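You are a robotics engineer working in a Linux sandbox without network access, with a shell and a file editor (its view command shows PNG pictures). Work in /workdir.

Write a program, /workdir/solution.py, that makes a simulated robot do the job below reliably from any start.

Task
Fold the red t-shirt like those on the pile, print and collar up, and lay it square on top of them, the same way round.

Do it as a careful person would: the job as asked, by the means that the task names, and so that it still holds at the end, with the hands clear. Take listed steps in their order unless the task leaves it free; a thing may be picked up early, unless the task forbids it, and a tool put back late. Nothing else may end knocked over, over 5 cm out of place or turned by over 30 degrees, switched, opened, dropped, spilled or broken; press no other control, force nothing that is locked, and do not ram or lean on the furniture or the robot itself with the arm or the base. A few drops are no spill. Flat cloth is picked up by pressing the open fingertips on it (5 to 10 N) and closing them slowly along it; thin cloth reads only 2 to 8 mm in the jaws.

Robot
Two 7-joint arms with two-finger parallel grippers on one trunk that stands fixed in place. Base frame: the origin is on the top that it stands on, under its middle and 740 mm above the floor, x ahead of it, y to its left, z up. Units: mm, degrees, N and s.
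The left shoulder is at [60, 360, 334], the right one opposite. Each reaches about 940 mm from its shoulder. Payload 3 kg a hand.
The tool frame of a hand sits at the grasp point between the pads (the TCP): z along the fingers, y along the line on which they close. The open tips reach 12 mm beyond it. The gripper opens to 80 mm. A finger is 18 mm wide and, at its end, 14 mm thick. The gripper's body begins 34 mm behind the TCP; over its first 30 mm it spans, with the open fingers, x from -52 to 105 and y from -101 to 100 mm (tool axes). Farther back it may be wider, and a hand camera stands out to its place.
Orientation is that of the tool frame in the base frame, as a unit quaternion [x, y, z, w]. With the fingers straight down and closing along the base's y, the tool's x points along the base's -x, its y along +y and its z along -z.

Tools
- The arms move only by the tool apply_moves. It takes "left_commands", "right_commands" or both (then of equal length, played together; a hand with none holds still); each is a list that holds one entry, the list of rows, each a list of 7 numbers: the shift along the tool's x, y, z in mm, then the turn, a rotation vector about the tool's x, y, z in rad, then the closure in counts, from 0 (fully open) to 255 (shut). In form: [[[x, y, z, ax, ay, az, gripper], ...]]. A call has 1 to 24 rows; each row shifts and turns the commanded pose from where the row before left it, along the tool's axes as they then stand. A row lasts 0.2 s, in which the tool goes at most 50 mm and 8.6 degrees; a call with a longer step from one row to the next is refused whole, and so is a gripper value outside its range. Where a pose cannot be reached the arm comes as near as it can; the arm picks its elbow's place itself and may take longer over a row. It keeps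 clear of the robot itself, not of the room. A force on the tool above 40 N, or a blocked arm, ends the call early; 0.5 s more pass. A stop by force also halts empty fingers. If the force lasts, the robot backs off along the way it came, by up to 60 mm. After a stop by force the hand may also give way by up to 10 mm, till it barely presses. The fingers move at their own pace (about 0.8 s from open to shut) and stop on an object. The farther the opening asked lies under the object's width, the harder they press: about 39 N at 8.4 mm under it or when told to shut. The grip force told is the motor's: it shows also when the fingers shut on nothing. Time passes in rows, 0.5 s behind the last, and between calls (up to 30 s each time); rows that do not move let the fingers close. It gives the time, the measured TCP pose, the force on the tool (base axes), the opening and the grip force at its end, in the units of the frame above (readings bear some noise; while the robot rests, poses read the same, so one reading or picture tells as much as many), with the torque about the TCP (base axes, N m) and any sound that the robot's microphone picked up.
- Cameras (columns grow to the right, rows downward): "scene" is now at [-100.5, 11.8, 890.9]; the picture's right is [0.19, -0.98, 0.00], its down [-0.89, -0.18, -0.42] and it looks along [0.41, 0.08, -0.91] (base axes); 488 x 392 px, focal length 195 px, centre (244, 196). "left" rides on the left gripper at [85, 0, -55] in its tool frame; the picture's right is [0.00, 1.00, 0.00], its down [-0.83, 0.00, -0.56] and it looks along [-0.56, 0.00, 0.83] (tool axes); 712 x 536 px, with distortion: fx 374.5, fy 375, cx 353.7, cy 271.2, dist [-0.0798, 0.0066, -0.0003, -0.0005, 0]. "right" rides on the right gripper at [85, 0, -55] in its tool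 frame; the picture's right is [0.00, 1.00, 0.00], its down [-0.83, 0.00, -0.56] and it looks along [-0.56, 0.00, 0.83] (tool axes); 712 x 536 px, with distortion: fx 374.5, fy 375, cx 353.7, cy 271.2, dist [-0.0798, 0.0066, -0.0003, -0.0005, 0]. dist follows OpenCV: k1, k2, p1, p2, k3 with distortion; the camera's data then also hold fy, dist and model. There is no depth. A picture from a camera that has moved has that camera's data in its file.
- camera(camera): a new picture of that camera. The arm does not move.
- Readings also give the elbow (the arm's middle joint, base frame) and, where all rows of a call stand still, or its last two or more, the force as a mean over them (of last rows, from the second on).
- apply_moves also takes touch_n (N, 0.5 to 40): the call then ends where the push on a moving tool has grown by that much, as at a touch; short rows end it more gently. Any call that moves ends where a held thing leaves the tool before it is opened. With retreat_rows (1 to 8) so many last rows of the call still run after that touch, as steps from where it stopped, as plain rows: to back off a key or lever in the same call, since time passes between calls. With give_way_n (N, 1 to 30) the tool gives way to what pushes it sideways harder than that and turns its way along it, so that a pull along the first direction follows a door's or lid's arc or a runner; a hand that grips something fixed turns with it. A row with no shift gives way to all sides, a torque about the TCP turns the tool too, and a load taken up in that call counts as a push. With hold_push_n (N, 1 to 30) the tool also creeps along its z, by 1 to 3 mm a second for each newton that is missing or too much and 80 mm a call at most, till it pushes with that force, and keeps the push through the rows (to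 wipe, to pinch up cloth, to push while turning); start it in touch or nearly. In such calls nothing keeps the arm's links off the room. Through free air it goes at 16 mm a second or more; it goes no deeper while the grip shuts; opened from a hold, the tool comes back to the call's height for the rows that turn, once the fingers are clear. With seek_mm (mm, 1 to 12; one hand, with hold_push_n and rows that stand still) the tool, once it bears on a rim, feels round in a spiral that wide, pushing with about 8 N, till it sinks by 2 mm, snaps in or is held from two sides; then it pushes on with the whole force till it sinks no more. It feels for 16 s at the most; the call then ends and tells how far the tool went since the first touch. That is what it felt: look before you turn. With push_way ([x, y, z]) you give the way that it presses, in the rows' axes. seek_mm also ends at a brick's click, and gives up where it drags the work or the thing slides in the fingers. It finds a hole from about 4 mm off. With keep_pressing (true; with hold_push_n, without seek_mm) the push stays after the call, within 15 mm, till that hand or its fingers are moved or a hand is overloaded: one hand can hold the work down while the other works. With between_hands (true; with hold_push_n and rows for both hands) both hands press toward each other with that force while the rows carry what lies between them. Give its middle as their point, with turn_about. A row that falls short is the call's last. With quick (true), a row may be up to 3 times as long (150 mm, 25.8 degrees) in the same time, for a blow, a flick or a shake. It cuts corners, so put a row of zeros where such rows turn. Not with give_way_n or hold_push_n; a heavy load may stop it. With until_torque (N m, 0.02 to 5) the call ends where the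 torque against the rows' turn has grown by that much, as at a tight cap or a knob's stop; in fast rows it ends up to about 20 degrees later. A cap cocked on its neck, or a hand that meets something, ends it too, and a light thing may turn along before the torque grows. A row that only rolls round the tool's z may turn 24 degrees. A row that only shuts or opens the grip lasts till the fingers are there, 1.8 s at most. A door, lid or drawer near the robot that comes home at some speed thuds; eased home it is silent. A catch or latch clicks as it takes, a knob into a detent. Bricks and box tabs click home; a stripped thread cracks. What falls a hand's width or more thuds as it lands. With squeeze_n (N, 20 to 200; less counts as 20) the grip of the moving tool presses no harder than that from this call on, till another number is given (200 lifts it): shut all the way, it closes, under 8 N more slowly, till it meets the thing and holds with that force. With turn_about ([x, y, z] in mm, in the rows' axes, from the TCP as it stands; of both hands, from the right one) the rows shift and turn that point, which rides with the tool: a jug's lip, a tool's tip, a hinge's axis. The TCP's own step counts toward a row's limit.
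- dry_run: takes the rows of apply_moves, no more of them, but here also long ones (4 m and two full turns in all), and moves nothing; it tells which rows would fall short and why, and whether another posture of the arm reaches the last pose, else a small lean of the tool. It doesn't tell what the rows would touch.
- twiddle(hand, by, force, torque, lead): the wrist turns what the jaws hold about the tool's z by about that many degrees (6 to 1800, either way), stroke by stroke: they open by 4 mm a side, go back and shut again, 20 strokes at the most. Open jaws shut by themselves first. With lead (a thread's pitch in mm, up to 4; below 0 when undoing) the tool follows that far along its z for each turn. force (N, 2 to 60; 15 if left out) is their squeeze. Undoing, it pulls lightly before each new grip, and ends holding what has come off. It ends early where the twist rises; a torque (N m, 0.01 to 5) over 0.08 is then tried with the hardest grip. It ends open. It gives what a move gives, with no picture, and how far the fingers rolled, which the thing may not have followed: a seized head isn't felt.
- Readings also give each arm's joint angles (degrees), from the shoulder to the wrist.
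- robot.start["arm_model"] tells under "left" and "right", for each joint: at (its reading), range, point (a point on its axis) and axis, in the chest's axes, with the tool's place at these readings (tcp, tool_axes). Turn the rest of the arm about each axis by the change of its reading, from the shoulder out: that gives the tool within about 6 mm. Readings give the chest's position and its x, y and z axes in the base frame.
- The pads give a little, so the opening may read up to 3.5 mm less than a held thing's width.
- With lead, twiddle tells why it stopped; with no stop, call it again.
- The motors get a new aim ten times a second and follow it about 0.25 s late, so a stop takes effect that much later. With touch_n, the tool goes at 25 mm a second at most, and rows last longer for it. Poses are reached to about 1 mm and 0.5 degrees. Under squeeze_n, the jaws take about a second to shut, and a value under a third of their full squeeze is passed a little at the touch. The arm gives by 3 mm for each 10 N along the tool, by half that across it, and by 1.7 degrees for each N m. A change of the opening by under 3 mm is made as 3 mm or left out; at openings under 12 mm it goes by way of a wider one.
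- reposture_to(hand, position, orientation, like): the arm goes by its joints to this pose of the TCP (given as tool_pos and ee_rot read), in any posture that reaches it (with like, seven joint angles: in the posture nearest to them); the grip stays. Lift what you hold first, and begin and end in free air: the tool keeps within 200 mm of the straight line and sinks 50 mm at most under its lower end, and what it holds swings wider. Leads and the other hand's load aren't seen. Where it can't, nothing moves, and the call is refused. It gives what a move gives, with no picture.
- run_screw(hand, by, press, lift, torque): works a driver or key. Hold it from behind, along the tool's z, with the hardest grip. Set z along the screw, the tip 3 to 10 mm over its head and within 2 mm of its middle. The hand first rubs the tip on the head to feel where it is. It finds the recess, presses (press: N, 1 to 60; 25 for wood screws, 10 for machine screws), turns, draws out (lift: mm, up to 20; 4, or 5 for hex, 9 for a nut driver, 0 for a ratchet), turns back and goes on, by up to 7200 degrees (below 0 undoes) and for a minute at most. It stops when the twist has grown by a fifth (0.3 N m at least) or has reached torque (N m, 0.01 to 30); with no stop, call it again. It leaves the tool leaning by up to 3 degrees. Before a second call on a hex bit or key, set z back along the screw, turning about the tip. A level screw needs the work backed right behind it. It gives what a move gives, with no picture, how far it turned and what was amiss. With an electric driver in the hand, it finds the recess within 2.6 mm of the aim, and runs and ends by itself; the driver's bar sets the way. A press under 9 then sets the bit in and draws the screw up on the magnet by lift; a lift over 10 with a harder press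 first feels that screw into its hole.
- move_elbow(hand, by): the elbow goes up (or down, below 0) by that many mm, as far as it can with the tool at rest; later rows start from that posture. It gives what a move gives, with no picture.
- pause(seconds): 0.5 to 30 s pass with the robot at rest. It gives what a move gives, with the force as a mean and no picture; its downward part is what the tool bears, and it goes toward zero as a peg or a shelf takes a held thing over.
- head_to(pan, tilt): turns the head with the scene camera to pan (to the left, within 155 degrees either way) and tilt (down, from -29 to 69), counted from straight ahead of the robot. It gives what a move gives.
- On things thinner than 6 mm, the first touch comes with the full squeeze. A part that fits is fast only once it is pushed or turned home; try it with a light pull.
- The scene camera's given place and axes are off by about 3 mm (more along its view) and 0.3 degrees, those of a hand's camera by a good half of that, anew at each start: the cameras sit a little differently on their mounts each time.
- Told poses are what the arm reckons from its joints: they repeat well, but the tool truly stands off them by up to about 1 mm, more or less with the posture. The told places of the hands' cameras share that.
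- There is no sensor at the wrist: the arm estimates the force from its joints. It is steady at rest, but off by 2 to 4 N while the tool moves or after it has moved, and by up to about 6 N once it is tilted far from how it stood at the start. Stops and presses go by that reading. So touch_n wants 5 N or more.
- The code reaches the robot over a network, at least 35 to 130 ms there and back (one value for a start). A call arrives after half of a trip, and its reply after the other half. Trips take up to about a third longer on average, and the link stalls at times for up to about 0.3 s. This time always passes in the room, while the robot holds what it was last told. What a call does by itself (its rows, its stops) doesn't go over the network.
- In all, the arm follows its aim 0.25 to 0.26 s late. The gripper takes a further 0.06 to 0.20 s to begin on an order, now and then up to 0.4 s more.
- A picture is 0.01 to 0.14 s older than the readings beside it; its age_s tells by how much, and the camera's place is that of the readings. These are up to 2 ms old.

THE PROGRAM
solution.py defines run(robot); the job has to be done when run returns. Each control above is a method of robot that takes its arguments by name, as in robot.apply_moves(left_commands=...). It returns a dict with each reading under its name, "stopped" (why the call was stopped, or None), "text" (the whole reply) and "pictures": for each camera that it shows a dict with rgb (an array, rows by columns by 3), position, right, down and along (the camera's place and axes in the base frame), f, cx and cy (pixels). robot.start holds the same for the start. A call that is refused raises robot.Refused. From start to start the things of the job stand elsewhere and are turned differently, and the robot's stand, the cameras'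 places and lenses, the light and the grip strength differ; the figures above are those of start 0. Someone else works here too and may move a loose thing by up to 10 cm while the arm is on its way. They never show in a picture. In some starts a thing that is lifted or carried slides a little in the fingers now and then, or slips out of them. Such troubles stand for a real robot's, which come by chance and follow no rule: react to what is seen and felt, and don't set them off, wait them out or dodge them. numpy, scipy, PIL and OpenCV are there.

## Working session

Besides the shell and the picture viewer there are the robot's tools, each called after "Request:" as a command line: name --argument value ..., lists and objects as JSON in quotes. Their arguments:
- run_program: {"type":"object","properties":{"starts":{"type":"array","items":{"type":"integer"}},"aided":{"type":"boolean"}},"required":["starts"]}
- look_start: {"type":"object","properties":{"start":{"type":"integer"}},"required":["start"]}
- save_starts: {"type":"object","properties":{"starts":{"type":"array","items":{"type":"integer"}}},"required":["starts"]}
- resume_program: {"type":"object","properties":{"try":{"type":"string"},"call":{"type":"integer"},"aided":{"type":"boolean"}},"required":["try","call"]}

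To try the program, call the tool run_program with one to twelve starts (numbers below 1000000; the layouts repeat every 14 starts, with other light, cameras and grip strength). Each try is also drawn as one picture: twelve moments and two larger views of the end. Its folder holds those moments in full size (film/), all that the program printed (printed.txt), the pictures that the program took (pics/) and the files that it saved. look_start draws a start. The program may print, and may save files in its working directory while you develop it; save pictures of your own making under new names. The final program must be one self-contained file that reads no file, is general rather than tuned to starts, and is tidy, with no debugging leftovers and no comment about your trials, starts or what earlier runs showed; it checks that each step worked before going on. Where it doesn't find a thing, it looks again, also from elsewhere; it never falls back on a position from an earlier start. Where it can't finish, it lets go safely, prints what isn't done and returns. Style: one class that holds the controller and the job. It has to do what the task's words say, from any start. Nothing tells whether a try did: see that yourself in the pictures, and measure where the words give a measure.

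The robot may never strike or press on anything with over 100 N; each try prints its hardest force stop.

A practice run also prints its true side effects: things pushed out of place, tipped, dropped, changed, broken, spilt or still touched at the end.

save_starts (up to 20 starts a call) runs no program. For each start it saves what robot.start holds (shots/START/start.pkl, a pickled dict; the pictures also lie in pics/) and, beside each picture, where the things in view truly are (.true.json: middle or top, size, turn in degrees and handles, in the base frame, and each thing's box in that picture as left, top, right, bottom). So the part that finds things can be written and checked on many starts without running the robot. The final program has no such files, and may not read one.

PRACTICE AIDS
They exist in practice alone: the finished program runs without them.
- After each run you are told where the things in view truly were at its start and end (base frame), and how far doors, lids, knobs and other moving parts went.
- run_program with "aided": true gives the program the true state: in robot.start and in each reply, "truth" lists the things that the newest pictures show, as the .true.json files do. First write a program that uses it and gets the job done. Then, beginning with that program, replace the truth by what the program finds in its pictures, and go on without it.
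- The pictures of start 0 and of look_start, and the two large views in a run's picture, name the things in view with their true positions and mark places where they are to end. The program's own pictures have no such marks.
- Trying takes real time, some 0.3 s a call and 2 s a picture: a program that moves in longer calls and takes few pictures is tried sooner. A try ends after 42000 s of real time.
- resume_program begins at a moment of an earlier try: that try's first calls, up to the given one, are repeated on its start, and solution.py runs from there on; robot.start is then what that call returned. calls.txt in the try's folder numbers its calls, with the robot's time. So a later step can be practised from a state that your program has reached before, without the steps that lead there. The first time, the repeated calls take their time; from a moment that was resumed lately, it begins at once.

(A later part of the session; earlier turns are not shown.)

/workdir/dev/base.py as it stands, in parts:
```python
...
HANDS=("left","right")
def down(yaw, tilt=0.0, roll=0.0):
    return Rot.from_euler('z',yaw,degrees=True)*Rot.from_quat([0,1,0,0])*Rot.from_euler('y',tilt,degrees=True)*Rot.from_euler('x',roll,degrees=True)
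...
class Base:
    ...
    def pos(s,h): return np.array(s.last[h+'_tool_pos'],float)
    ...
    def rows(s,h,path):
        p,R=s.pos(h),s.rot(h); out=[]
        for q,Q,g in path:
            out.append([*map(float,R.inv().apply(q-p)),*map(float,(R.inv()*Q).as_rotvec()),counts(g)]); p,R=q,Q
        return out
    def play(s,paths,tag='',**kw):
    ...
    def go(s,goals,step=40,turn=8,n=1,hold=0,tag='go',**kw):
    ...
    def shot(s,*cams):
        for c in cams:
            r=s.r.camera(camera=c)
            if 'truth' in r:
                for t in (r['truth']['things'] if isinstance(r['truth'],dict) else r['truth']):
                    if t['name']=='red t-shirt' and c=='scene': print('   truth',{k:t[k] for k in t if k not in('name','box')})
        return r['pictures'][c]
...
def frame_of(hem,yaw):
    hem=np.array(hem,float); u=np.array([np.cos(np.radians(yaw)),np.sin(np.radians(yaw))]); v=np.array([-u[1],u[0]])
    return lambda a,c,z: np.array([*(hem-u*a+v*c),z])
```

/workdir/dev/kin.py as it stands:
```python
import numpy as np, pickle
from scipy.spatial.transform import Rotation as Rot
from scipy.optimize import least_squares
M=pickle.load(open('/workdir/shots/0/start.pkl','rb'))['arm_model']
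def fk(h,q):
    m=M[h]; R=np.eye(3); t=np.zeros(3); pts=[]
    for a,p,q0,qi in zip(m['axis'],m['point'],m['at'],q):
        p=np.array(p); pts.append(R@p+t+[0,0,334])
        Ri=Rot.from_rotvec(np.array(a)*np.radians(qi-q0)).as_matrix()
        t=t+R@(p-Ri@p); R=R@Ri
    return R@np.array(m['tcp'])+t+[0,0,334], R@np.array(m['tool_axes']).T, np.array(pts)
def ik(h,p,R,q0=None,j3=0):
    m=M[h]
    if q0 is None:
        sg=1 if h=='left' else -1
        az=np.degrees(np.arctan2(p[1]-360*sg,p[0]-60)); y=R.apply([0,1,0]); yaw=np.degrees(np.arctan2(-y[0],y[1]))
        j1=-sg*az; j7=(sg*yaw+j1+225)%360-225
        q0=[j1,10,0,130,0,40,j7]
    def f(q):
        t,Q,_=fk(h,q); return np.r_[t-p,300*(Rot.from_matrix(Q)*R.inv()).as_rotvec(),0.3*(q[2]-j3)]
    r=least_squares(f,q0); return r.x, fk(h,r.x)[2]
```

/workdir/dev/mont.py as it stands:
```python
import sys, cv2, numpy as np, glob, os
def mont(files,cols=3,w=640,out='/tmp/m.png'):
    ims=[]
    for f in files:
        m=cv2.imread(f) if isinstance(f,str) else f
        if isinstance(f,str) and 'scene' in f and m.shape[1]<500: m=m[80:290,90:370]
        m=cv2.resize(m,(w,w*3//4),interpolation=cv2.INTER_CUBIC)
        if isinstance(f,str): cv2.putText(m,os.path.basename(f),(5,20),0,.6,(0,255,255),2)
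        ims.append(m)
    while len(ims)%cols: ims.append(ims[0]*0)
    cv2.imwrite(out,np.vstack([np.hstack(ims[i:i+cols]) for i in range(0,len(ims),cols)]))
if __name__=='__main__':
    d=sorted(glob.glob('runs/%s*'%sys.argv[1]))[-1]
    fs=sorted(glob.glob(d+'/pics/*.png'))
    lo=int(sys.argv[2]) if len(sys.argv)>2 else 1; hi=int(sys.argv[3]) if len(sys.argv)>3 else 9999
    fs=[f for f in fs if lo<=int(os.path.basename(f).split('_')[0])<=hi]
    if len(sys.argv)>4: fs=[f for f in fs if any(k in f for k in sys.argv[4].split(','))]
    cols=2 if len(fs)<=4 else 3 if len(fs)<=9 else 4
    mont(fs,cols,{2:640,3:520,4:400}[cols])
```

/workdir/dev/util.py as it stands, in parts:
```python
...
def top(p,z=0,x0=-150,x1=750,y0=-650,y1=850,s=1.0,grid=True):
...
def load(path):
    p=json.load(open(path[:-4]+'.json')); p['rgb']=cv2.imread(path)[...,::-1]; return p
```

View /tmp/m.png

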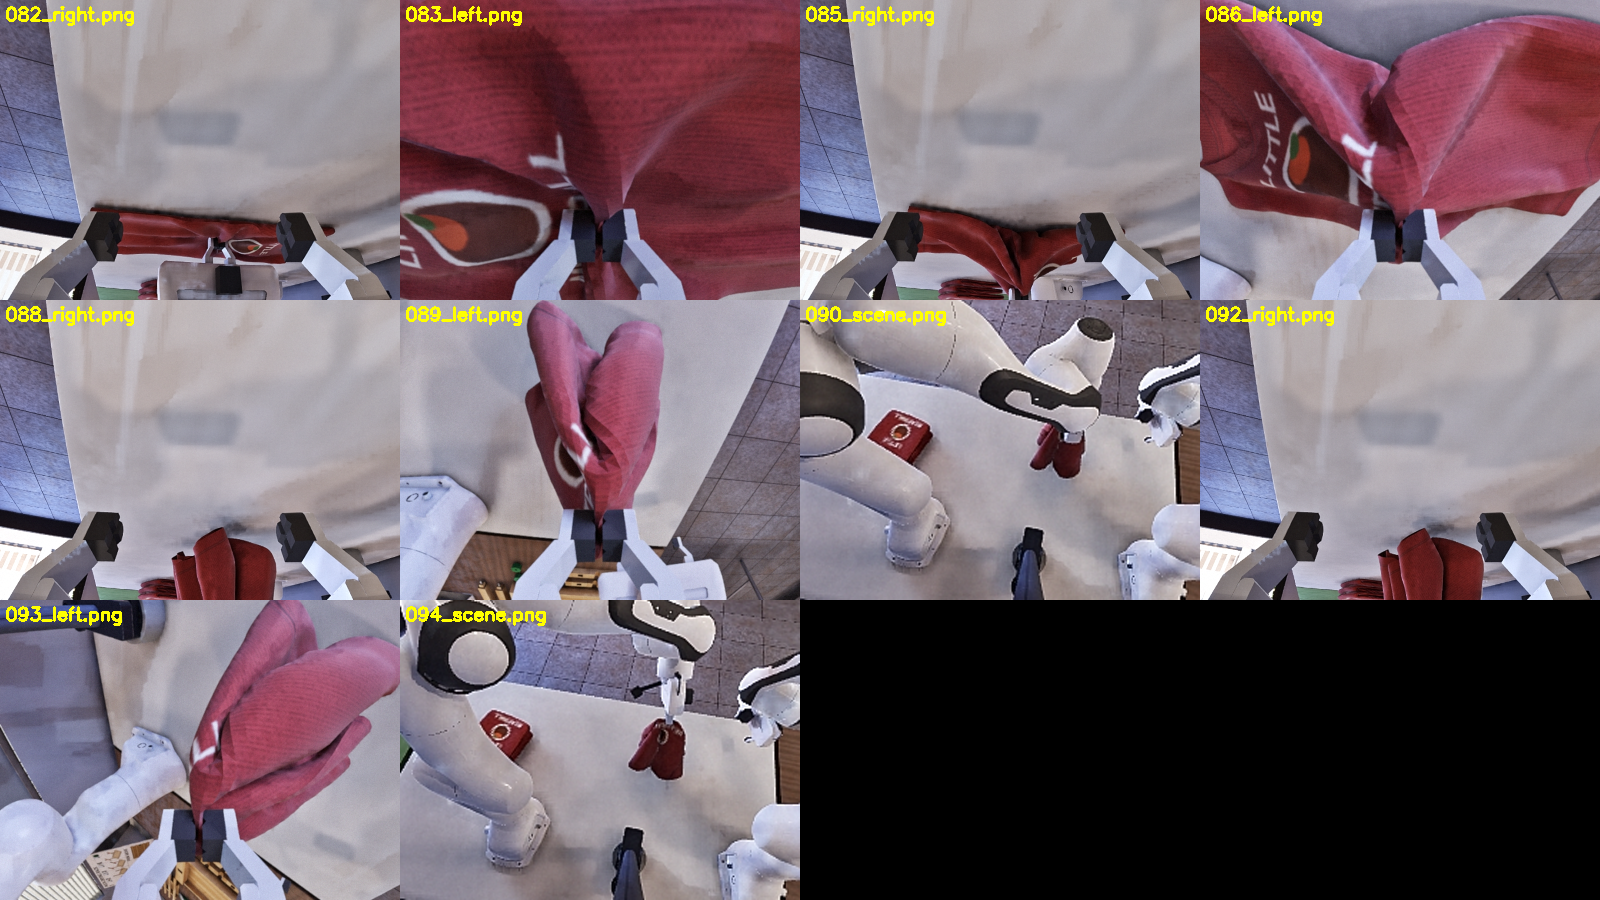

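```bash
cd /workdir; cat > dev/e1.py <<'E'
def run(robot):
    b=Base(robot)
    yaw=7.2; P=frame_of((562,-10),yaw)
    def R(h,roll):
        s=1 if h=='left' else -1
        return Rot.from_euler('z',yaw,degrees=True)*Rot.from_euler('y',roll,degrees=True)*down(-90*s,-10)
    def both(a,z,roll=0,g=None,c=78,**k): b.go({'left':(P(a,c,z),R('left',roll),g),'right':(P(a,-c,z),R('right',roll),g)},**k)
    both(200,150,g=50,c=140,step=48)
    both(215,60)
    both(215,24,step=16)
    both(215,24,n=4,hold_push_n=8,tag='press')
    b.go({h:(None,None,0) for h in HANDS},n=5,hold=2,hold_push_n=8,tag='close')
    b.shot('right','left')
    both(215,100,step=20)
    b.shot('right','left')
    both(240,250,step=20)
    b.shot('right','left','scene')
    both(130,140,25,step=25)
    b.shot('right')
    both(15,35,22,step=25)
    b.shot('right','left')
    b.go({h:(None,None,40) for h in HANDS})
    both(10,90,15,c=110,step=30)
    b.shot('right','left')
    b.go({'left':([500,200,250],down(-90),80),'right':([520,-30,250],down(180),80)},step=48)
    b.shot('scene','right')
E
cat dev/base.py dev/e1.py > solution.py; python3 -c "
import sys; sys.path.insert(0,'dev')
from base import *
print((Rot.from_euler('y',20,degrees=True)*down(-90,-10)).apply([0,0,1]))"
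```

```text
[-0.33682409 -0.17364818 -0.92541658]
```

Request:
resume_program --try "runs/006_start0" --call 60 --aided true

```text
start 0: the program ran to its end; ended at 96 s after 26 calls; force stops 0; side effects: none; picture: runs/008_start0/film.png
truly, at the start (base frame, mm): red t-shirt middle [326.0, 57.0, 2.0], its own corners (two of the hem, then the upper outer ends) [[576.0, -80.0, 2.0], [536.0, 250.0, 2.0], [182.0, 294.0, 3.0], [242.0, -207.0, 3.0]], the middle of its top edge [125.0, 33.0, 2.0], 100% lying open; folded red t-shirt middle [288.0, 529.0, 52.0], turned 76.0 degrees; folded red t-shirt middle [288.0, 542.0, 31.0], turned 77.0 degrees; folded red t-shirt middle [281.0, 536.0, 10.0], turned 74.0 degrees
truly, at the end (base frame, mm): red t-shirt middle [464.0, -19.0, 14.0], its own corners (two of the hem, then the upper outer ends) [[375.0, -76.0, 7.0], [371.0, 58.0, 4.0], [394.0, -41.0, 9.0], [423.0, -6.0, 5.0]], the middle of its top edge [356.0, -38.0, 2.0], 30% lying open; folded red t-shirt middle [288.0, 529.0, 52.0], turned 76.0 degrees
 16.9] F[-0.5, 0.2, 3.8] gap 49.6 gf 0.2 j[31, 25, 15, 152, -1, -5, -38] ex 227 | r: [358.6, -113.2, 17.0] F[-1.9, -1.7, 11.9] gap 49.0 gf 0.0 j[14, 23, 25, 157, 23, -3, -83] ex 239 | 
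[82.4 95s] close l: [339.2, 38.0, 16.6] F[0.7, 0.2, 7.7] gap 7.8 gf 6.7 j[31, 25, 14, 152, -1, -5, -38] ex 227 | r: [359.5, -112.7, 17.4] F[0.4, 1.6, 6.7] gap 7.0 gf 21.8 j[14, 24, 26, 157, 22, -4, -83] ex 241 | 
[84.2 116s] go l: [338.5, 41.3, 95.8] F[0.1, 0.0, -0.2] gap 7.8 gf 6.6 j[15, 9, 32, 157, 6, 8, -42] ex 164 | r: [357.3, -114.4, 96.7] F[2.2, 1.6, -2.3] gap 6.7 gf 21.0 j[5, 4, 36, 160, 28, 13, -84] ex 145 | 
[86.6 147s] go l: [314.3, 37.8, 251.1] F[1.8, -1.3, 0.1] gap 7.8 gf 6.6 j[15, -25, 38, 155, 32, 41, -56] ex -26 | r: [333.7, -117.5, 250.1] F[1.6, 0.6, -2.6] gap 6.7 gf 20.6 j[10, -32, 31, 160, 34, 48, -82] ex -51 | 
   truth {'centre': [322.0, -37.0, 151.0], 'corners': [[367.0, -122.0, 46.0], [359.0, 58.0, 52.0], [269.0, 61.0, 68.0], [298.0, -139.0, 76.0]], 'top_z': 262.0, 'own_corners': [[336.0, -80.0, 38.0], [324.0, 46.0, 40.0], [314.0, -55.0, 88.0], [322.0, -11.0, 106.0]], 'lies_open': 0.1, 'neck': [297.0, -44.0, 49.0]}
[88.8 171s] go l: [423.6, 51.2, 139.3] F[-0.5, -0.8, 0.1] gap 7.5 gf 5.5 j[5, 15, 28, 133, 23, 49, -64] ex 206 | r: [443.6, -103.3, 139.6] F[1.2, 0.9, -4.0] gap 6.7 gf 19.7 j[1, 15, 27, 131, 14, 56, -76] ex 214 | 
[90.8 198s] go l: [537.1, 65.5, 35.3] F[-0.7, 0.6, -0.4] gap 7.5 gf 6.2 j[7, 38, 20, 114, 11, 44, -65] ex 311 | r: [556.8, -88.8, 35.1] F[0.4, 1.9, -2.8] gap 6.7 gf 20.2 j[5, 41, 20, 108, 3, 52, -74] ex 322 | 
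[92.1 213s] go l: [537.2, 65.4, 35.0] F[0.4, 0.1, 0.1] gap 39.7 gf 0.0 j[8, 38, 20, 114, 11, 44, -65] ex 311 | r: [556.7, -88.9, 35.2] F[0.5, 1.6, -3.0] gap 39.7 gf 0.0 j[5, 41, 20, 108, 3, 52, -74] ex 322 | 
[93.2 220s] go l: [538.4, 98.2, 89.9] F[1.0, -0.3, 1.4] gap 39.7 gf 0.0 j[5, 27, 20, 122, 11, 40, -67] ex 270 | r: [565.6, -119.8, 90.1] F[0.7, 2.6, -1.6] gap 39.7 gf 0.0 j[1, 31, 22, 116, 4, 48, -78] ex 287 | 
[96.2 223s] go l: [500.0, 199.4, 250.3] F[-0.6, -0.6, -1.7] gap 79.5 gf 0.1 j[2, -8, 18, 140, 3, 47, -73] ex 95 | r: [520.4, -29.8, 250.2] F[2.4, -0.6, -1.7] gap 79.5 gf 0.1 j[-1, 11, 38, 120, -8, 52, -138] ex 183 | 
   truth {'centre': [464.0, -19.0, 14.0], 'corners': [[566.0, -98.0, 30.0], [543.0, 78.0, 20.0], [354.0, 79.0, 24.0], [379.0, -135.0, 15.0]], 'top_z': 38.0, 'own_corners': [[375.0, -76.0, 7.0], [371.0, 58.0, 4.0], [394.0, -41.0, 9.0], [423.0, -6.0, 5.0]], 'lies_open': 0.3, 'neck': [356.0, -38.0, 2.0]}
```

```bash
cd /workdir; head -4 runs/008_start0/printed.txt | cut -c1-250; python3 dev/mont.py 008 76; cat runs/008_start0/calls.txt | tail -26 | tr '\n' ';'
```

```text
[70.8 2s] go l: [346.0, 105.0, 150.2] F[1.0, -0.1, 1.6] gap 49.9 gf 0.0 j[10, -10, 35, 162, 34, 22, -68] ex 64 | r: [381.4, -174.1, 150.0] F[1.0, 1.7, -0.9] gap 49.0 gf 0.0 j[2, -11, 29, 162, 34, 26, -96] ex 71 | 
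[72.1 3s] go l: [339.4, 40.2, 59.3] F[-0.9, -0.2, 1.1] gap 49.9 gf 0.0 j[25, 16, 21, 155, 1, 2, -39] ex 196 | r: [358.5, -113.8, 59.9] F[0.2, 1.5, -1.2] gap 49.0 gf 0.1 j[11, 13, 29, 159, 25, 5, -82] ex 192 | 
[73.3 6s] go l: [338.7, 40.3, 24.4] F[1.8, -1.2, 1.1] gap 49.9 gf 0.0 j[30, 24, 16, 153, 0, -4, -38] ex 222 | r: [358.2, -114.4, 23.7] F[1.0, 1.1, -0.6] gap 49.0 gf 0.1 j[12, 22, 27, 157, 23, -2, -84] ex 235 | 
[74.7 16s] press l: [339.3, 38.9, 16.9] F[-0.5, 0.2, 3.8] gap 49.6 gf 0.2 j[31, 25, 15, 152, -1, -5, -38] ex 227 | r: [358.6, -113.2, 17.0] F[-1.9, -1.7, 11.9] gap 49.0 gf 0.0 j[14, 23, 25, 157, 23, -3, -83] ex 239 | 
61 70.8 s apply_moves;62 72.1 s apply_moves;63 73.3 s apply_moves;64 74.7 s apply_moves;65 82.4 s apply_moves;66 82.5 s camera;67 82.6 s camera;68 84.2 s apply_moves;69 84.2 s camera;70 84.3 s camera;71 86.6 s apply_moves;72 86.7 s camera;73 86.7 s camera;74 86.8 s camera;75 88.8 s apply_moves;76 88.8 s camera;77 90.8 s apply_moves;78 90.9 s camera;79 90.9 s camera;80 92.1 s apply_moves;81 93.2 s apply_moves;82 93.3 s camera;83 93.4 s camera;84 96.2 s apply_moves;85 96.3 s camera;86 96.4 s camera;
```

View /tmp/m.png

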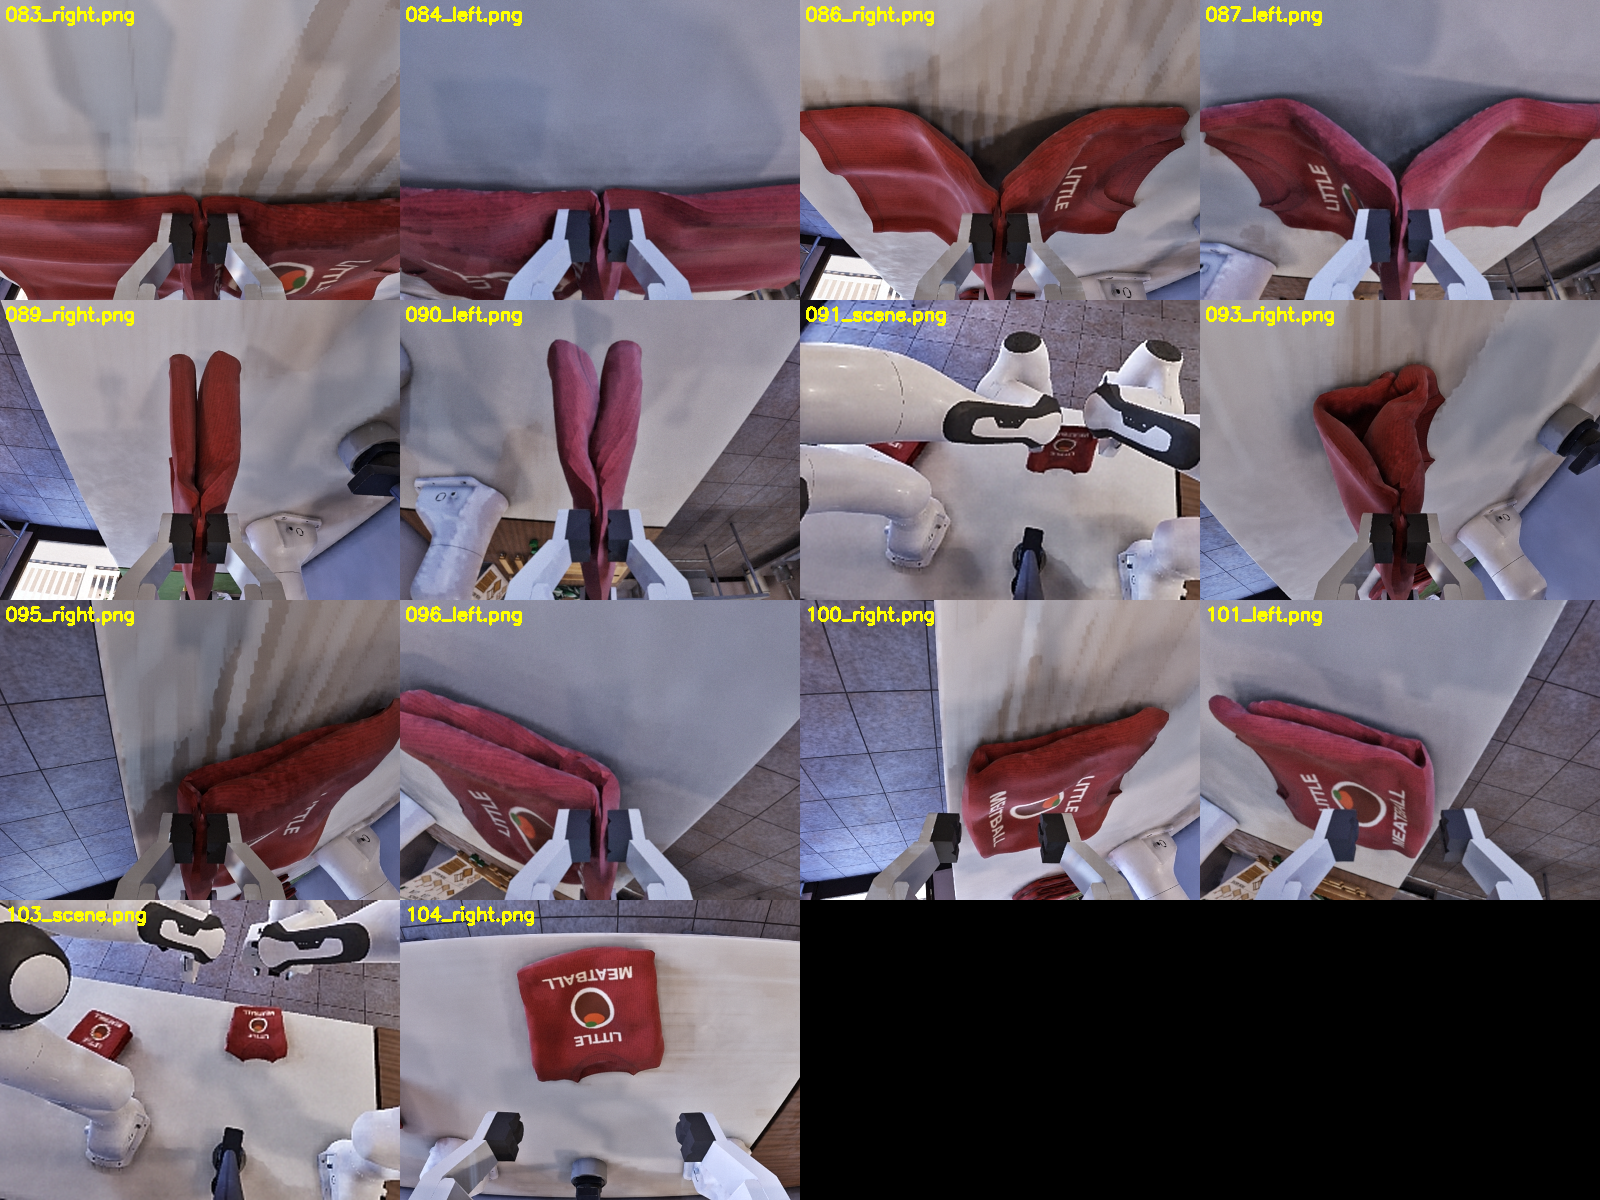

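```bash
cd /workdir; python3 -c "
import sys; sys.path.insert(0,'dev')
from util import *
d='runs/008_start0/pics/'
t=top(load(d+'104_right.png'),z=20,x0=300,x1=620,y0=-180,y1=130,s=.6)
a=cv2.imread(d+'093_right.png'); b=cv2.imread(d+'100_right.png')
cv2.imwrite('/tmp/m.png',np.hstack([t[:530],cv2.resize(a[100:400,180:480],(530,530)),cv2.resize(b[180:480,280:680],(700,530))]))
"
```

```text
(no output)
```

View /tmp/m.png

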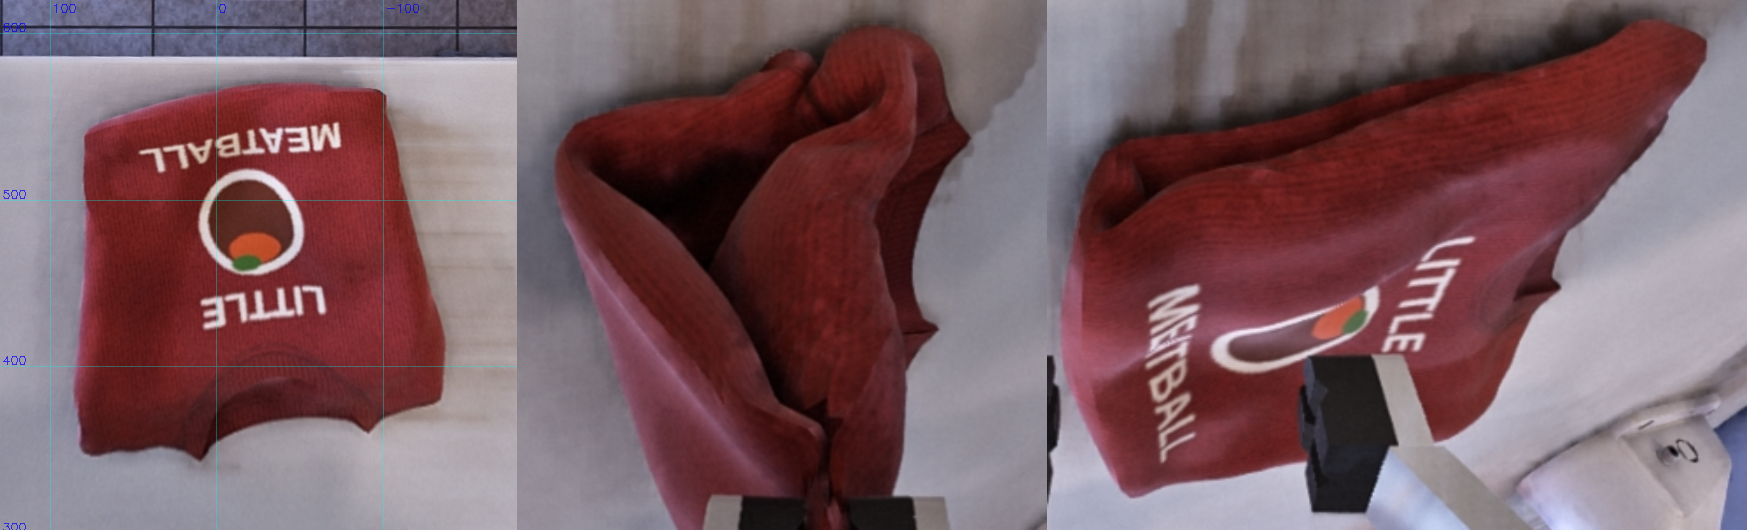

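```bash
cd /workdir; cat > dev/e1.py <<'E'
def run(robot):
    b=Base(robot)
    yaw=7.2; P=frame_of((562,-10),yaw)
    def R(h,roll):
        s=1 if h=='left' else -1
        return Rot.from_euler('z',yaw,degrees=True)*Rot.from_euler('y',roll,degrees=True)*down(-90*s,-14)
    C=52
    def both(a,z,roll=0,g=None,c=C,**k): b.go({'left':(P(a,c,z),R('left',roll),g),'right':(P(a,-c,z),R('right',roll),g)},**k)
    both(200,150,g=50,c=140,step=48)
    for c in (60,52,45,40):
        r=robot.dry_run(**{h+'_commands':[b.rows(h,[(P(210,s*c,20),R(h,0),50)])] for h,s in zip(HANDS,(1,-1))})
        print(c,{k:v for k,v in r.items() if k!='truth'})
    both(210,60)
    both(210,20,step=16)
    both(210,20,n=3,hold_push_n=8,tag='press')
    b.go({h:(None,None,0) for h in HANDS},n=3,hold_push_n=8,tag='close')
    b.shot('right','left')
    both(210,100,step=20)
    b.shot('right','left')
    both(245,245,step=20)
    b.shot('right','left','scene')
    def arc(t0,t1,n):
        b.play({h:[(P(245-232*np.sin(t),s*C,32+205*np.cos(t)),R(h,min(25,np.degrees(t))),0) for t in np.radians(np.linspace(t0,t1,n+1)[1:])] for h,s in zip(HANDS,(1,-1))})
    arc(0,45,8)
    b.shot('right')
    arc(45,90,8)
    b.shot('right')
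    b.go({h:(None,None,40) for h in HANDS})
    both(10,90,15,c=80,step=30)
    b.shot('right','left')
    b.go({'left':([500,200,250],down(-90),80),'right':([520,-30,250],down(180),80)},step=48)
    b.shot('scene','right')
E
cat dev/base.py dev/e1.py > solution.py
```

```text
(no output)
```

Request:
resume_program --try "runs/006_start0" --call 60 --aided true

```text
start 0: the program ran to its end; ended at 97 s after 29 calls; force stops 0; side effects: none; picture: runs/009_start0/film.png
truly, at the start (base frame, mm): red t-shirt middle [326.0, 57.0, 2.0], its own corners (two of the hem, then the upper outer ends) [[576.0, -80.0, 2.0], [536.0, 250.0, 2.0], [182.0, 294.0, 3.0], [242.0, -207.0, 3.0]], the middle of its top edge [125.0, 33.0, 2.0], 100% lying open; folded red t-shirt middle [288.0, 529.0, 52.0], turned 76.0 degrees; folded red t-shirt middle [288.0, 542.0, 31.0], turned 77.0 degrees; folded red t-shirt middle [281.0, 536.0, 10.0], turned 74.0 degrees
truly, at the end (base frame, mm): red t-shirt middle [510.0, -18.0, 16.0], its own corners (two of the hem, then the upper outer ends) [[433.0, -55.0, 4.0], [437.0, 17.0, 5.0], [463.0, -56.0, 19.0], [485.0, 7.0, 5.0]], the middle of its top edge [404.0, -44.0, 2.0], 26% lying open; folded red t-shirt middle [288.0, 529.0, 52.0], turned 76.0 degrees
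[347.4, 14.0, 17.2] F[1.1, 1.3, 8.1] gap 49.6 gf 0.0 j[27, 28, 23, 149, 19, -7, -56] ex 239 | r: [360.2, -87.0, 18.1] F[-0.7, -0.3, 6.2] gap 49.0 gf 0.0 j[11, 26, 33, 152, 42, -3, -99] ex 250 | 
[82.0 94s] close l: [347.8, 13.7, 17.2] F[0.2, -1.0, 8.4] gap 8.7 gf 8.6 j[26, 29, 24, 149, 19, -7, -56] ex 241 | r: [360.5, -87.0, 17.9] F[0.9, 1.3, 8.1] gap 8.1 gf 6.4 j[11, 27, 33, 152, 42, -4, -100] ex 251 | 
[84.0 117s] go l: [346.3, 15.4, 97.7] F[0.5, -0.1, -0.3] gap 8.4 gf 7.8 j[22, 12, 29, 153, 21, 5, -54] ex 169 | r: [359.6, -88.5, 96.9] F[3.3, 1.3, -2.2] gap 7.8 gf 5.0 j[12, 7, 33, 157, 42, 12, -94] ex 154 | 
[86.3 141s] go l: [311.8, 9.9, 245.0] F[0.1, -1.5, -0.3] gap 8.4 gf 7.4 j[23, -20, 32, 154, 31, 34, -53] ex 6 | r: [325.7, -91.7, 244.5] F[1.2, 1.3, -2.7] gap 7.8 gf 4.8 j[14, -29, 30, 160, 38, 44, -83] ex -38 | 
   truth {'centre': [317.0, -43.0, 144.0], 'corners': [[362.0, -123.0, 43.0], [345.0, 47.0, 46.0], [263.0, 29.0, 56.0], [300.0, -146.0, 66.0]], 'top_z': 251.0, 'own_corners': [[334.0, -73.0, 37.0], [323.0, -1.0, 41.0], [308.0, -77.0, 90.0], [317.0, -9.0, 104.0]], 'lies_open': 0.09, 'neck': [302.0, -54.0, 35.0]}
[88.8 166s]  l: [475.6, 32.2, 177.1] F[-0.8, -0.1, 1.3] gap 7.8 gf 5.6 j[14, 16, 18, 123, 26, 55, -66] ex 210 | r: [488.2, -71.2, 175.8] F[1.3, 0.9, -4.5] gap 7.8 gf 3.7 j[5, 18, 23, 120, 17, 63, -76] ex 228 | 
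[91.0 199s]  l: [542.6, 39.2, 32.7] F[0.8, -0.4, 2.9] gap 7.8 gf 5.4 j[10, 41, 19, 109, 18, 46, -68] ex 319 | r: [556.6, -63.6, 33.4] F[1.4, 0.1, -0.1] gap 7.8 gf 4.6 j[8, 44, 18, 103, 10, 55, -77] ex 328 | 
[92.3 219s] go l: [542.4, 39.3, 33.0] F[0.3, -0.5, 2.9] gap 39.7 gf 0.1 j[10, 41, 19, 109, 18, 46, -68] ex 318 | r: [556.5, -63.6, 34.2] F[0.4, 0.9, 3.9] gap 39.4 gf 0.1 j[8, 43, 18, 104, 10, 55, -77] ex 327 | 
[93.4 233s] go l: [542.3, 68.9, 89.1] F[0.5, -1.4, 0.0] gap 40.0 gf 0.0 j[8, 28, 20, 121, 18, 38, -70] ex 273 | r: [561.6, -91.5, 88.0] F[1.4, 1.1, -2.1] gap 39.7 gf 0.1 j[5, 31, 20, 115, 11, 46, -80] ex 288 | 
[96.5 241s] go l: [501.5, 200.5, 250.4] F[0.7, -1.0, -0.9] gap 80.0 gf 0.0 j[5, -7, 15, 140, 3, 47, -72] ex 98 | r: [519.9, -28.8, 250.5] F[1.1, 0.1, -1.7] gap 80.0 gf 0.2 j[4, 10, 33, 120, -7, 51, -139] ex 180 | 
   truth {'centre': [510.0, -18.0, 16.0], 'corners': [[595.0, -93.0, 5.0], [574.0, 78.0, 15.0], [394.0, 63.0, 8.0], [431.0, -131.0, 7.0]], 'top_z': 57.0, 'own_corners': [[433.0, -55.0, 4.0], [437.0, 17.0, 5.0], [463.0, -56.0, 19.0], [485.0, 7.0, 5.0]], 'lies_open': 0.26, 'neck': [404.0, -44.0, 2.0]}
```

```bash
cd /workdir; head -8 runs/009_start0/printed.txt | cut -c1-450; python3 dev/mont.py 009 76; cat runs/009_start0/calls.txt | tail -29 | tr '\n' ';'
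```

```text
[70.8 2s] go l: [345.4, 105.1, 150.1] F[1.4, 0.3, 0.9] gap 49.9 gf 0.0 j[14, -10, 32, 163, 44, 19, -78] ex 65 | r: [381.5, -173.9, 150.2] F[2.0, 1.7, -1.0] gap 49.0 gf 0.0 j[4, -10, 28, 162, 41, 27, -102] ex 72 | 
60 {'stopped': None, 'text': 'every row is in reach', 'every row is in reach': '', 'pictures': {}}
52 {'stopped': None, 'text': 'every row is in reach', 'every row is in reach': '', 'pictures': {}}
45 {'stopped': None, 'text': 'every row is in reach', 'every row is in reach': '', 'pictures': {}}
40 {'stopped': None, 'text': 'every row is in reach', 'every row is in reach': '', 'pictures': {}}
[72.8 4s] go l: [347.3, 14.8, 60.1] F[0.7, -1.0, 0.1] gap 49.9 gf 0.0 j[26, 19, 25, 152, 21, -1, -55] ex 202 | r: [359.4, -88.2, 59.7] F[3.4, 0.5, -2.4] gap 49.0 gf 0.1 j[12, 16, 32, 155, 42, 4, -96] ex 200 | 
[73.9 8s] go l: [347.5, 15.3, 20.2] F[0.4, -0.5, -0.3] gap 49.9 gf 0.0 j[26, 28, 24, 150, 19, -7, -56] ex 238 | r: [360.2, -87.1, 20.0] F[1.3, -0.2, 0.0] gap 49.0 gf 0.1 j[10, 26, 34, 152, 42, -3, -100] ex 249 | 
[75.1 18s] press l: [347.4, 14.0, 17.2] F[1.1, 1.3, 8.1] gap 49.6 gf 0.0 j[27, 28, 23, 149, 19, -7, -56] ex 239 | r: [360.2, -87.0, 18.1] F[-0.7, -0.3, 6.2] gap 49.0 gf 0.0 j[11, 26, 33, 152, 42, -3, -99] ex 250 | 
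61 70.8 s apply_moves;62 70.9 s dry_run;63 70.9 s dry_run;64 71.0 s dry_run;65 71.1 s dry_run;66 72.8 s apply_moves;67 73.9 s apply_moves;68 75.1 s apply_moves;69 82.0 s apply_moves;70 82.1 s camera;71 82.4 s camera;72 84.0 s apply_moves;73 84.0 s camera;74 84.1 s camera;75 86.3 s apply_moves;76 86.3 s camera;77 86.4 s camera;78 86.5 s camera;79 88.8 s apply_moves;80 88.8 s camera;81 91.0 s apply_moves;82 91.1 s camera;83 92.3 s apply_moves;84 93.4 s apply_moves;85 93.5 s camera;86 93.5 s camera;87 96.5 s apply_moves;88 96.5 s camera;89 96.6 s camera;
```

View /tmp/m.png

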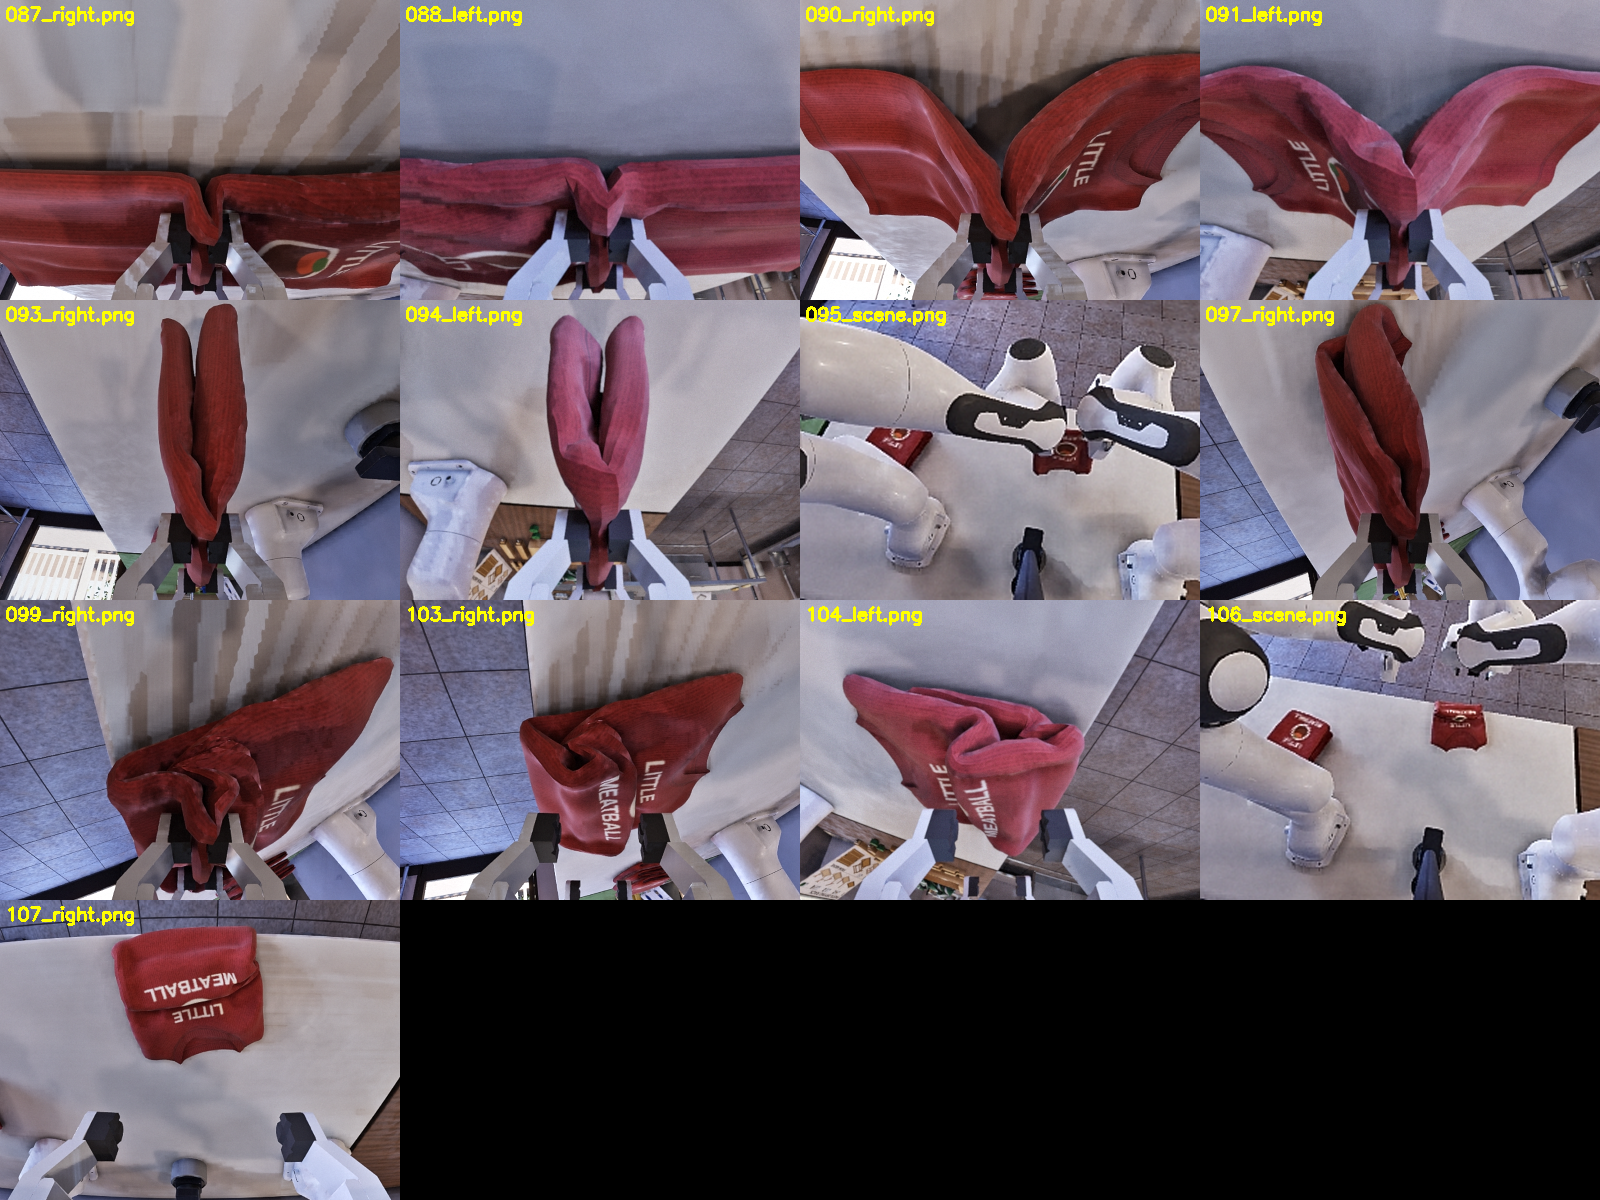

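```bash
cd /workdir; cat > dev/e1.py <<'E'
def run(robot):
    b=Base(robot)
    yaw=6; P=frame_of((464,-19),yaw)
    S={'left':1,'right':-1}
    def R(h,roll,yaw=yaw):
        return Rot.from_euler('z',yaw,degrees=True)*Rot.from_euler('x',-S[h]*roll,degrees=True)*down(0 if h=='left' else 180)
    def one(h,c,z,roll,g=None): return (P(0,S[h]*c,z),R(h,roll),g)
    b.go({'left':one('left',110,130,12,55),'right':one('right',150,130,12,55)},step=48)
    for h in HANDS:
        b.go({h:one(h,84,60,12)})
        b.go({h:one(h,84,25,12)},step=16)
        b.go({h:(None,None,None)},n=3,hold_push_n=8,tag='press')
        b.shot(h)
        b.go({h:(b.pos(h)+P(0,-18*S[h],-2)-P(0,0,0),None,0)},n=5,hold_push_n=8,tag='close')
        b.shot(h)
        b.go({h:one(h,80,45,48)},step=16)
        b.shot(h)
    b.go({h:one(h,68,110,50) for h in HANDS},step=16)
    b.shot('left','right')
    b.go({h:one(h,68,200,50) for h in HANDS},step=20)
    b.shot('left','right','scene')
E
cat dev/base.py dev/e1.py > solution.py; python3 -c "
import sys; sys.path.insert(0,'dev')
from kin import *; from base import down
np.set_printoptions(precision=2,suppress=True,linewidth=200)
S={'left':1,'right':-1}
def R(h,roll,yaw=6):
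    return Rot.from_euler('z',yaw,degrees=True)*Rot.from_euler('x',-S[h]*roll,degrees=True)*down(0 if h=='left' else 180)
for h,p,R in [('left',[456,60,45],R('left',48)),('left',[456,50,200],R('left',50)),('right',[472,-100,45],R('right',48)),('right',[472,-90,200],R('right',50))]:
    q,P=ik(h,np.array(p),R); print(p,R.apply([0,0,1]),q,P[3],P[4])
"
```

```text
[456, 60, 45] [ 0.08 -0.74 -0.67] [ 30.19  25.46   0.   136.67 109.49  39.5  -67.08] [241.79 254.22 583.9 ] [411.5  155.42 243.73]
[456, 50, 200] [ 0.08 -0.76 -0.64] [ 31.72   1.22  -0.   144.27  92.09  37.32 -42.35] [135.89 313.1  648.21] [378.71 162.96 378.46]
[472, -100, 45] [-0.08  0.74 -0.67] [  22.06   26.45   -0.    134.93   88.51   45.59 -244.58] [ 258.88 -279.38  580.23] [ 444.92 -204.03  242.58]
[472, -90, 200] [-0.08  0.76 -0.64] [  21.79    3.09   -0.    141.61   74.74   49.83 -223.32] [ 152.28 -323.1   645.14] [ 420.83 -215.79  379.31]
```

```bash
cd /workdir; sed -i "s/down(0 if h=='left' else 180)/down(0)/" dev/e1.py; cat dev/base.py dev/e1.py > solution.py
```

```text
(no output)
```

Request:
resume_program --try "runs/008_start0" --call 86 --aided true

```text
start 0: the program crashed; ended at 109 s after 8 calls; force stops 1, the hardest at 42 N; side effects: kids tee is still touched; picture: runs/010_start0/film.png
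truly, at the start (base frame, mm): red t-shirt middle [326.0, 57.0, 2.0], its own corners (two of the hem, then the upper outer ends) [[576.0, -80.0, 2.0], [536.0, 250.0, 2.0], [182.0, 294.0, 3.0], [242.0, -207.0, 3.0]], the middle of its top edge [125.0, 33.0, 2.0], 100% lying open; folded red t-shirt middle [288.0, 529.0, 52.0], turned 76.0 degrees; folded red t-shirt middle [288.0, 542.0, 31.0], turned 77.0 degrees; folded red t-shirt middle [281.0, 536.0, 10.0], turned 74.0 degrees
truly, at the end (base frame, mm): red t-shirt middle [464.0, -13.0, 16.0], its own corners (two of the hem, then the upper outer ends) [[374.0, -73.0, 6.0], [378.0, 68.0, 2.0], [393.0, -34.0, 9.0], [422.0, -2.0, 5.0]], the middle of its top edge [357.0, -28.0, 2.0], 29% lying open
] ex 175 | 
[105.2 18s] press l: [455.1, 63.3, 20.0] F[-1.4, 2.0, 10.8] gap 55.7 gf 0.3 j[19, 29, 17, 140, 12, 5, 27] ex 265 | r: [479.9, -168.3, 129.9] F[2.2, 1.0, -0.4] gap 54.5 gf 0.0 j[2, 7, 21, 146, 22, 25, -2] ex 175 | 
[106.8 37s] close l: [457.1, 45.4, 17.8] F[-0.7, 2.8, 8.7] gap 7.5 gf 16.0 j[21, 31, 16, 138, 12, 5, 29] ex 266 | r: [479.9, -168.4, 129.9] F[2.2, 1.0, -0.5] gap 54.5 gf 0.0 j[2, 7, 21, 146, 22, 25, -2] ex 175 | 
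[108.6 58s] go l: [455.4, 58.8, 40.4] F[0.4, -1.7, 0.1] gap 7.0 gf 14.7 j[-35, 58, 55, 146, -1, -14, 7] ex 337 | r: [479.9, -168.0, 129.8] F[0.9, 1.5, -0.9] gap 54.5 gf 0.0 j[2, 7, 21, 146, 22, 25, -2] ex 175 | stopped in row 5 (left hand): the force on the tool passed its limit at 42 N (the readings are from after the stop); the commanded pose is now the measured one
time: 108.6
left_tool_pos: [455.4, 58.8, 40.4]
left_ee_rot: [-0.049, 0.925, -0.376, 0.019]
left_ft_force: [0.4, -1.7, 0.1]
left_ft_torque: [0.23, -0.07, -0.02]
left_finger_gap: 7.0
left_grip_force: 14.7
left_joint angles: [-35.2, 57.5, 55.0, 146.3, -1.2, -14.0, 7.2]
left_elbow: [337.1, 473.2, 464.1]
right_tool_pos: [479.9, -168.0, 129.8]
right_ee_rot: [-0.052, 0.993, 0.104, -0.006]
right_ft_force: [0.9, 1.5, -0.9]
right_ft_torque: [-0.27, -0.16, -0.01]
right_finger_gap: 54.5
right_grip_force: 0.0
right_joint angles: [1.9, 7.2, 21.3, 146.4, 21.5, 25.0, -2.4]
right_elbow: [175.0, -325.9, 637.9]
left joints allow a turn about the tool's z of: [300.0, -200.0]
chest position: [-0.0, 0.0, 334.2]
chest axes: [[1.0, 0.0002, 0.0], [-0.0002, 1.0, 0.0], [0.0, 0.0, 1.0]]
head pan, tilt: [11.2, 65.0]
stops so far: 1, the hardest at 42 N
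stopped in row 5 (left hand): the force on the tool passed its limit at 42 N (the readings are from after the stop); the commanded pose is now the measured one
Traceback (most recent call last):
  File "solution.py", line 79, in run
    b.go({h:one(h,80,45,48)},step=16)
    ~~~~^^^^^^^^^^^^^^^^^^^^^^^^^^^^^
  File "solution.py", line 44, in go
    return s.play(paths,tag,**kw)
           ~~~~~~^^^^^^^^^^^^^^^^
  File "solution.py", line 31, in play
    if 'touch_n' not in kw: print(s.last['text']); raise RuntimeError('stopped')
                                                   ^^^^^^^^^^^^^^^^^^^^^^^^^^^^^
RuntimeError: stopped
```

```bash
cd /workdir; cat runs/010_start0/calls.txt | tail -8 | tr '\n' ';'; python3 -c "
import sys,glob; sys.path.insert(0,'dev')
from mont import *
mont(sorted(glob.glob('runs/010*/pics/*.png'))[-2:]+[cv2.imread('runs/010_start0/film.png')[600:,:640],cv2.imread('runs/010_start0/film.png')[600:,640:]],2)"
```

```text
87 101.8 s apply_moves;88 102.8 s apply_moves;89 104.0 s apply_moves;90 105.2 s apply_moves;91 105.2 s camera;92 106.8 s apply_moves;93 106.8 s camera;94 108.6 s apply_moves;
```

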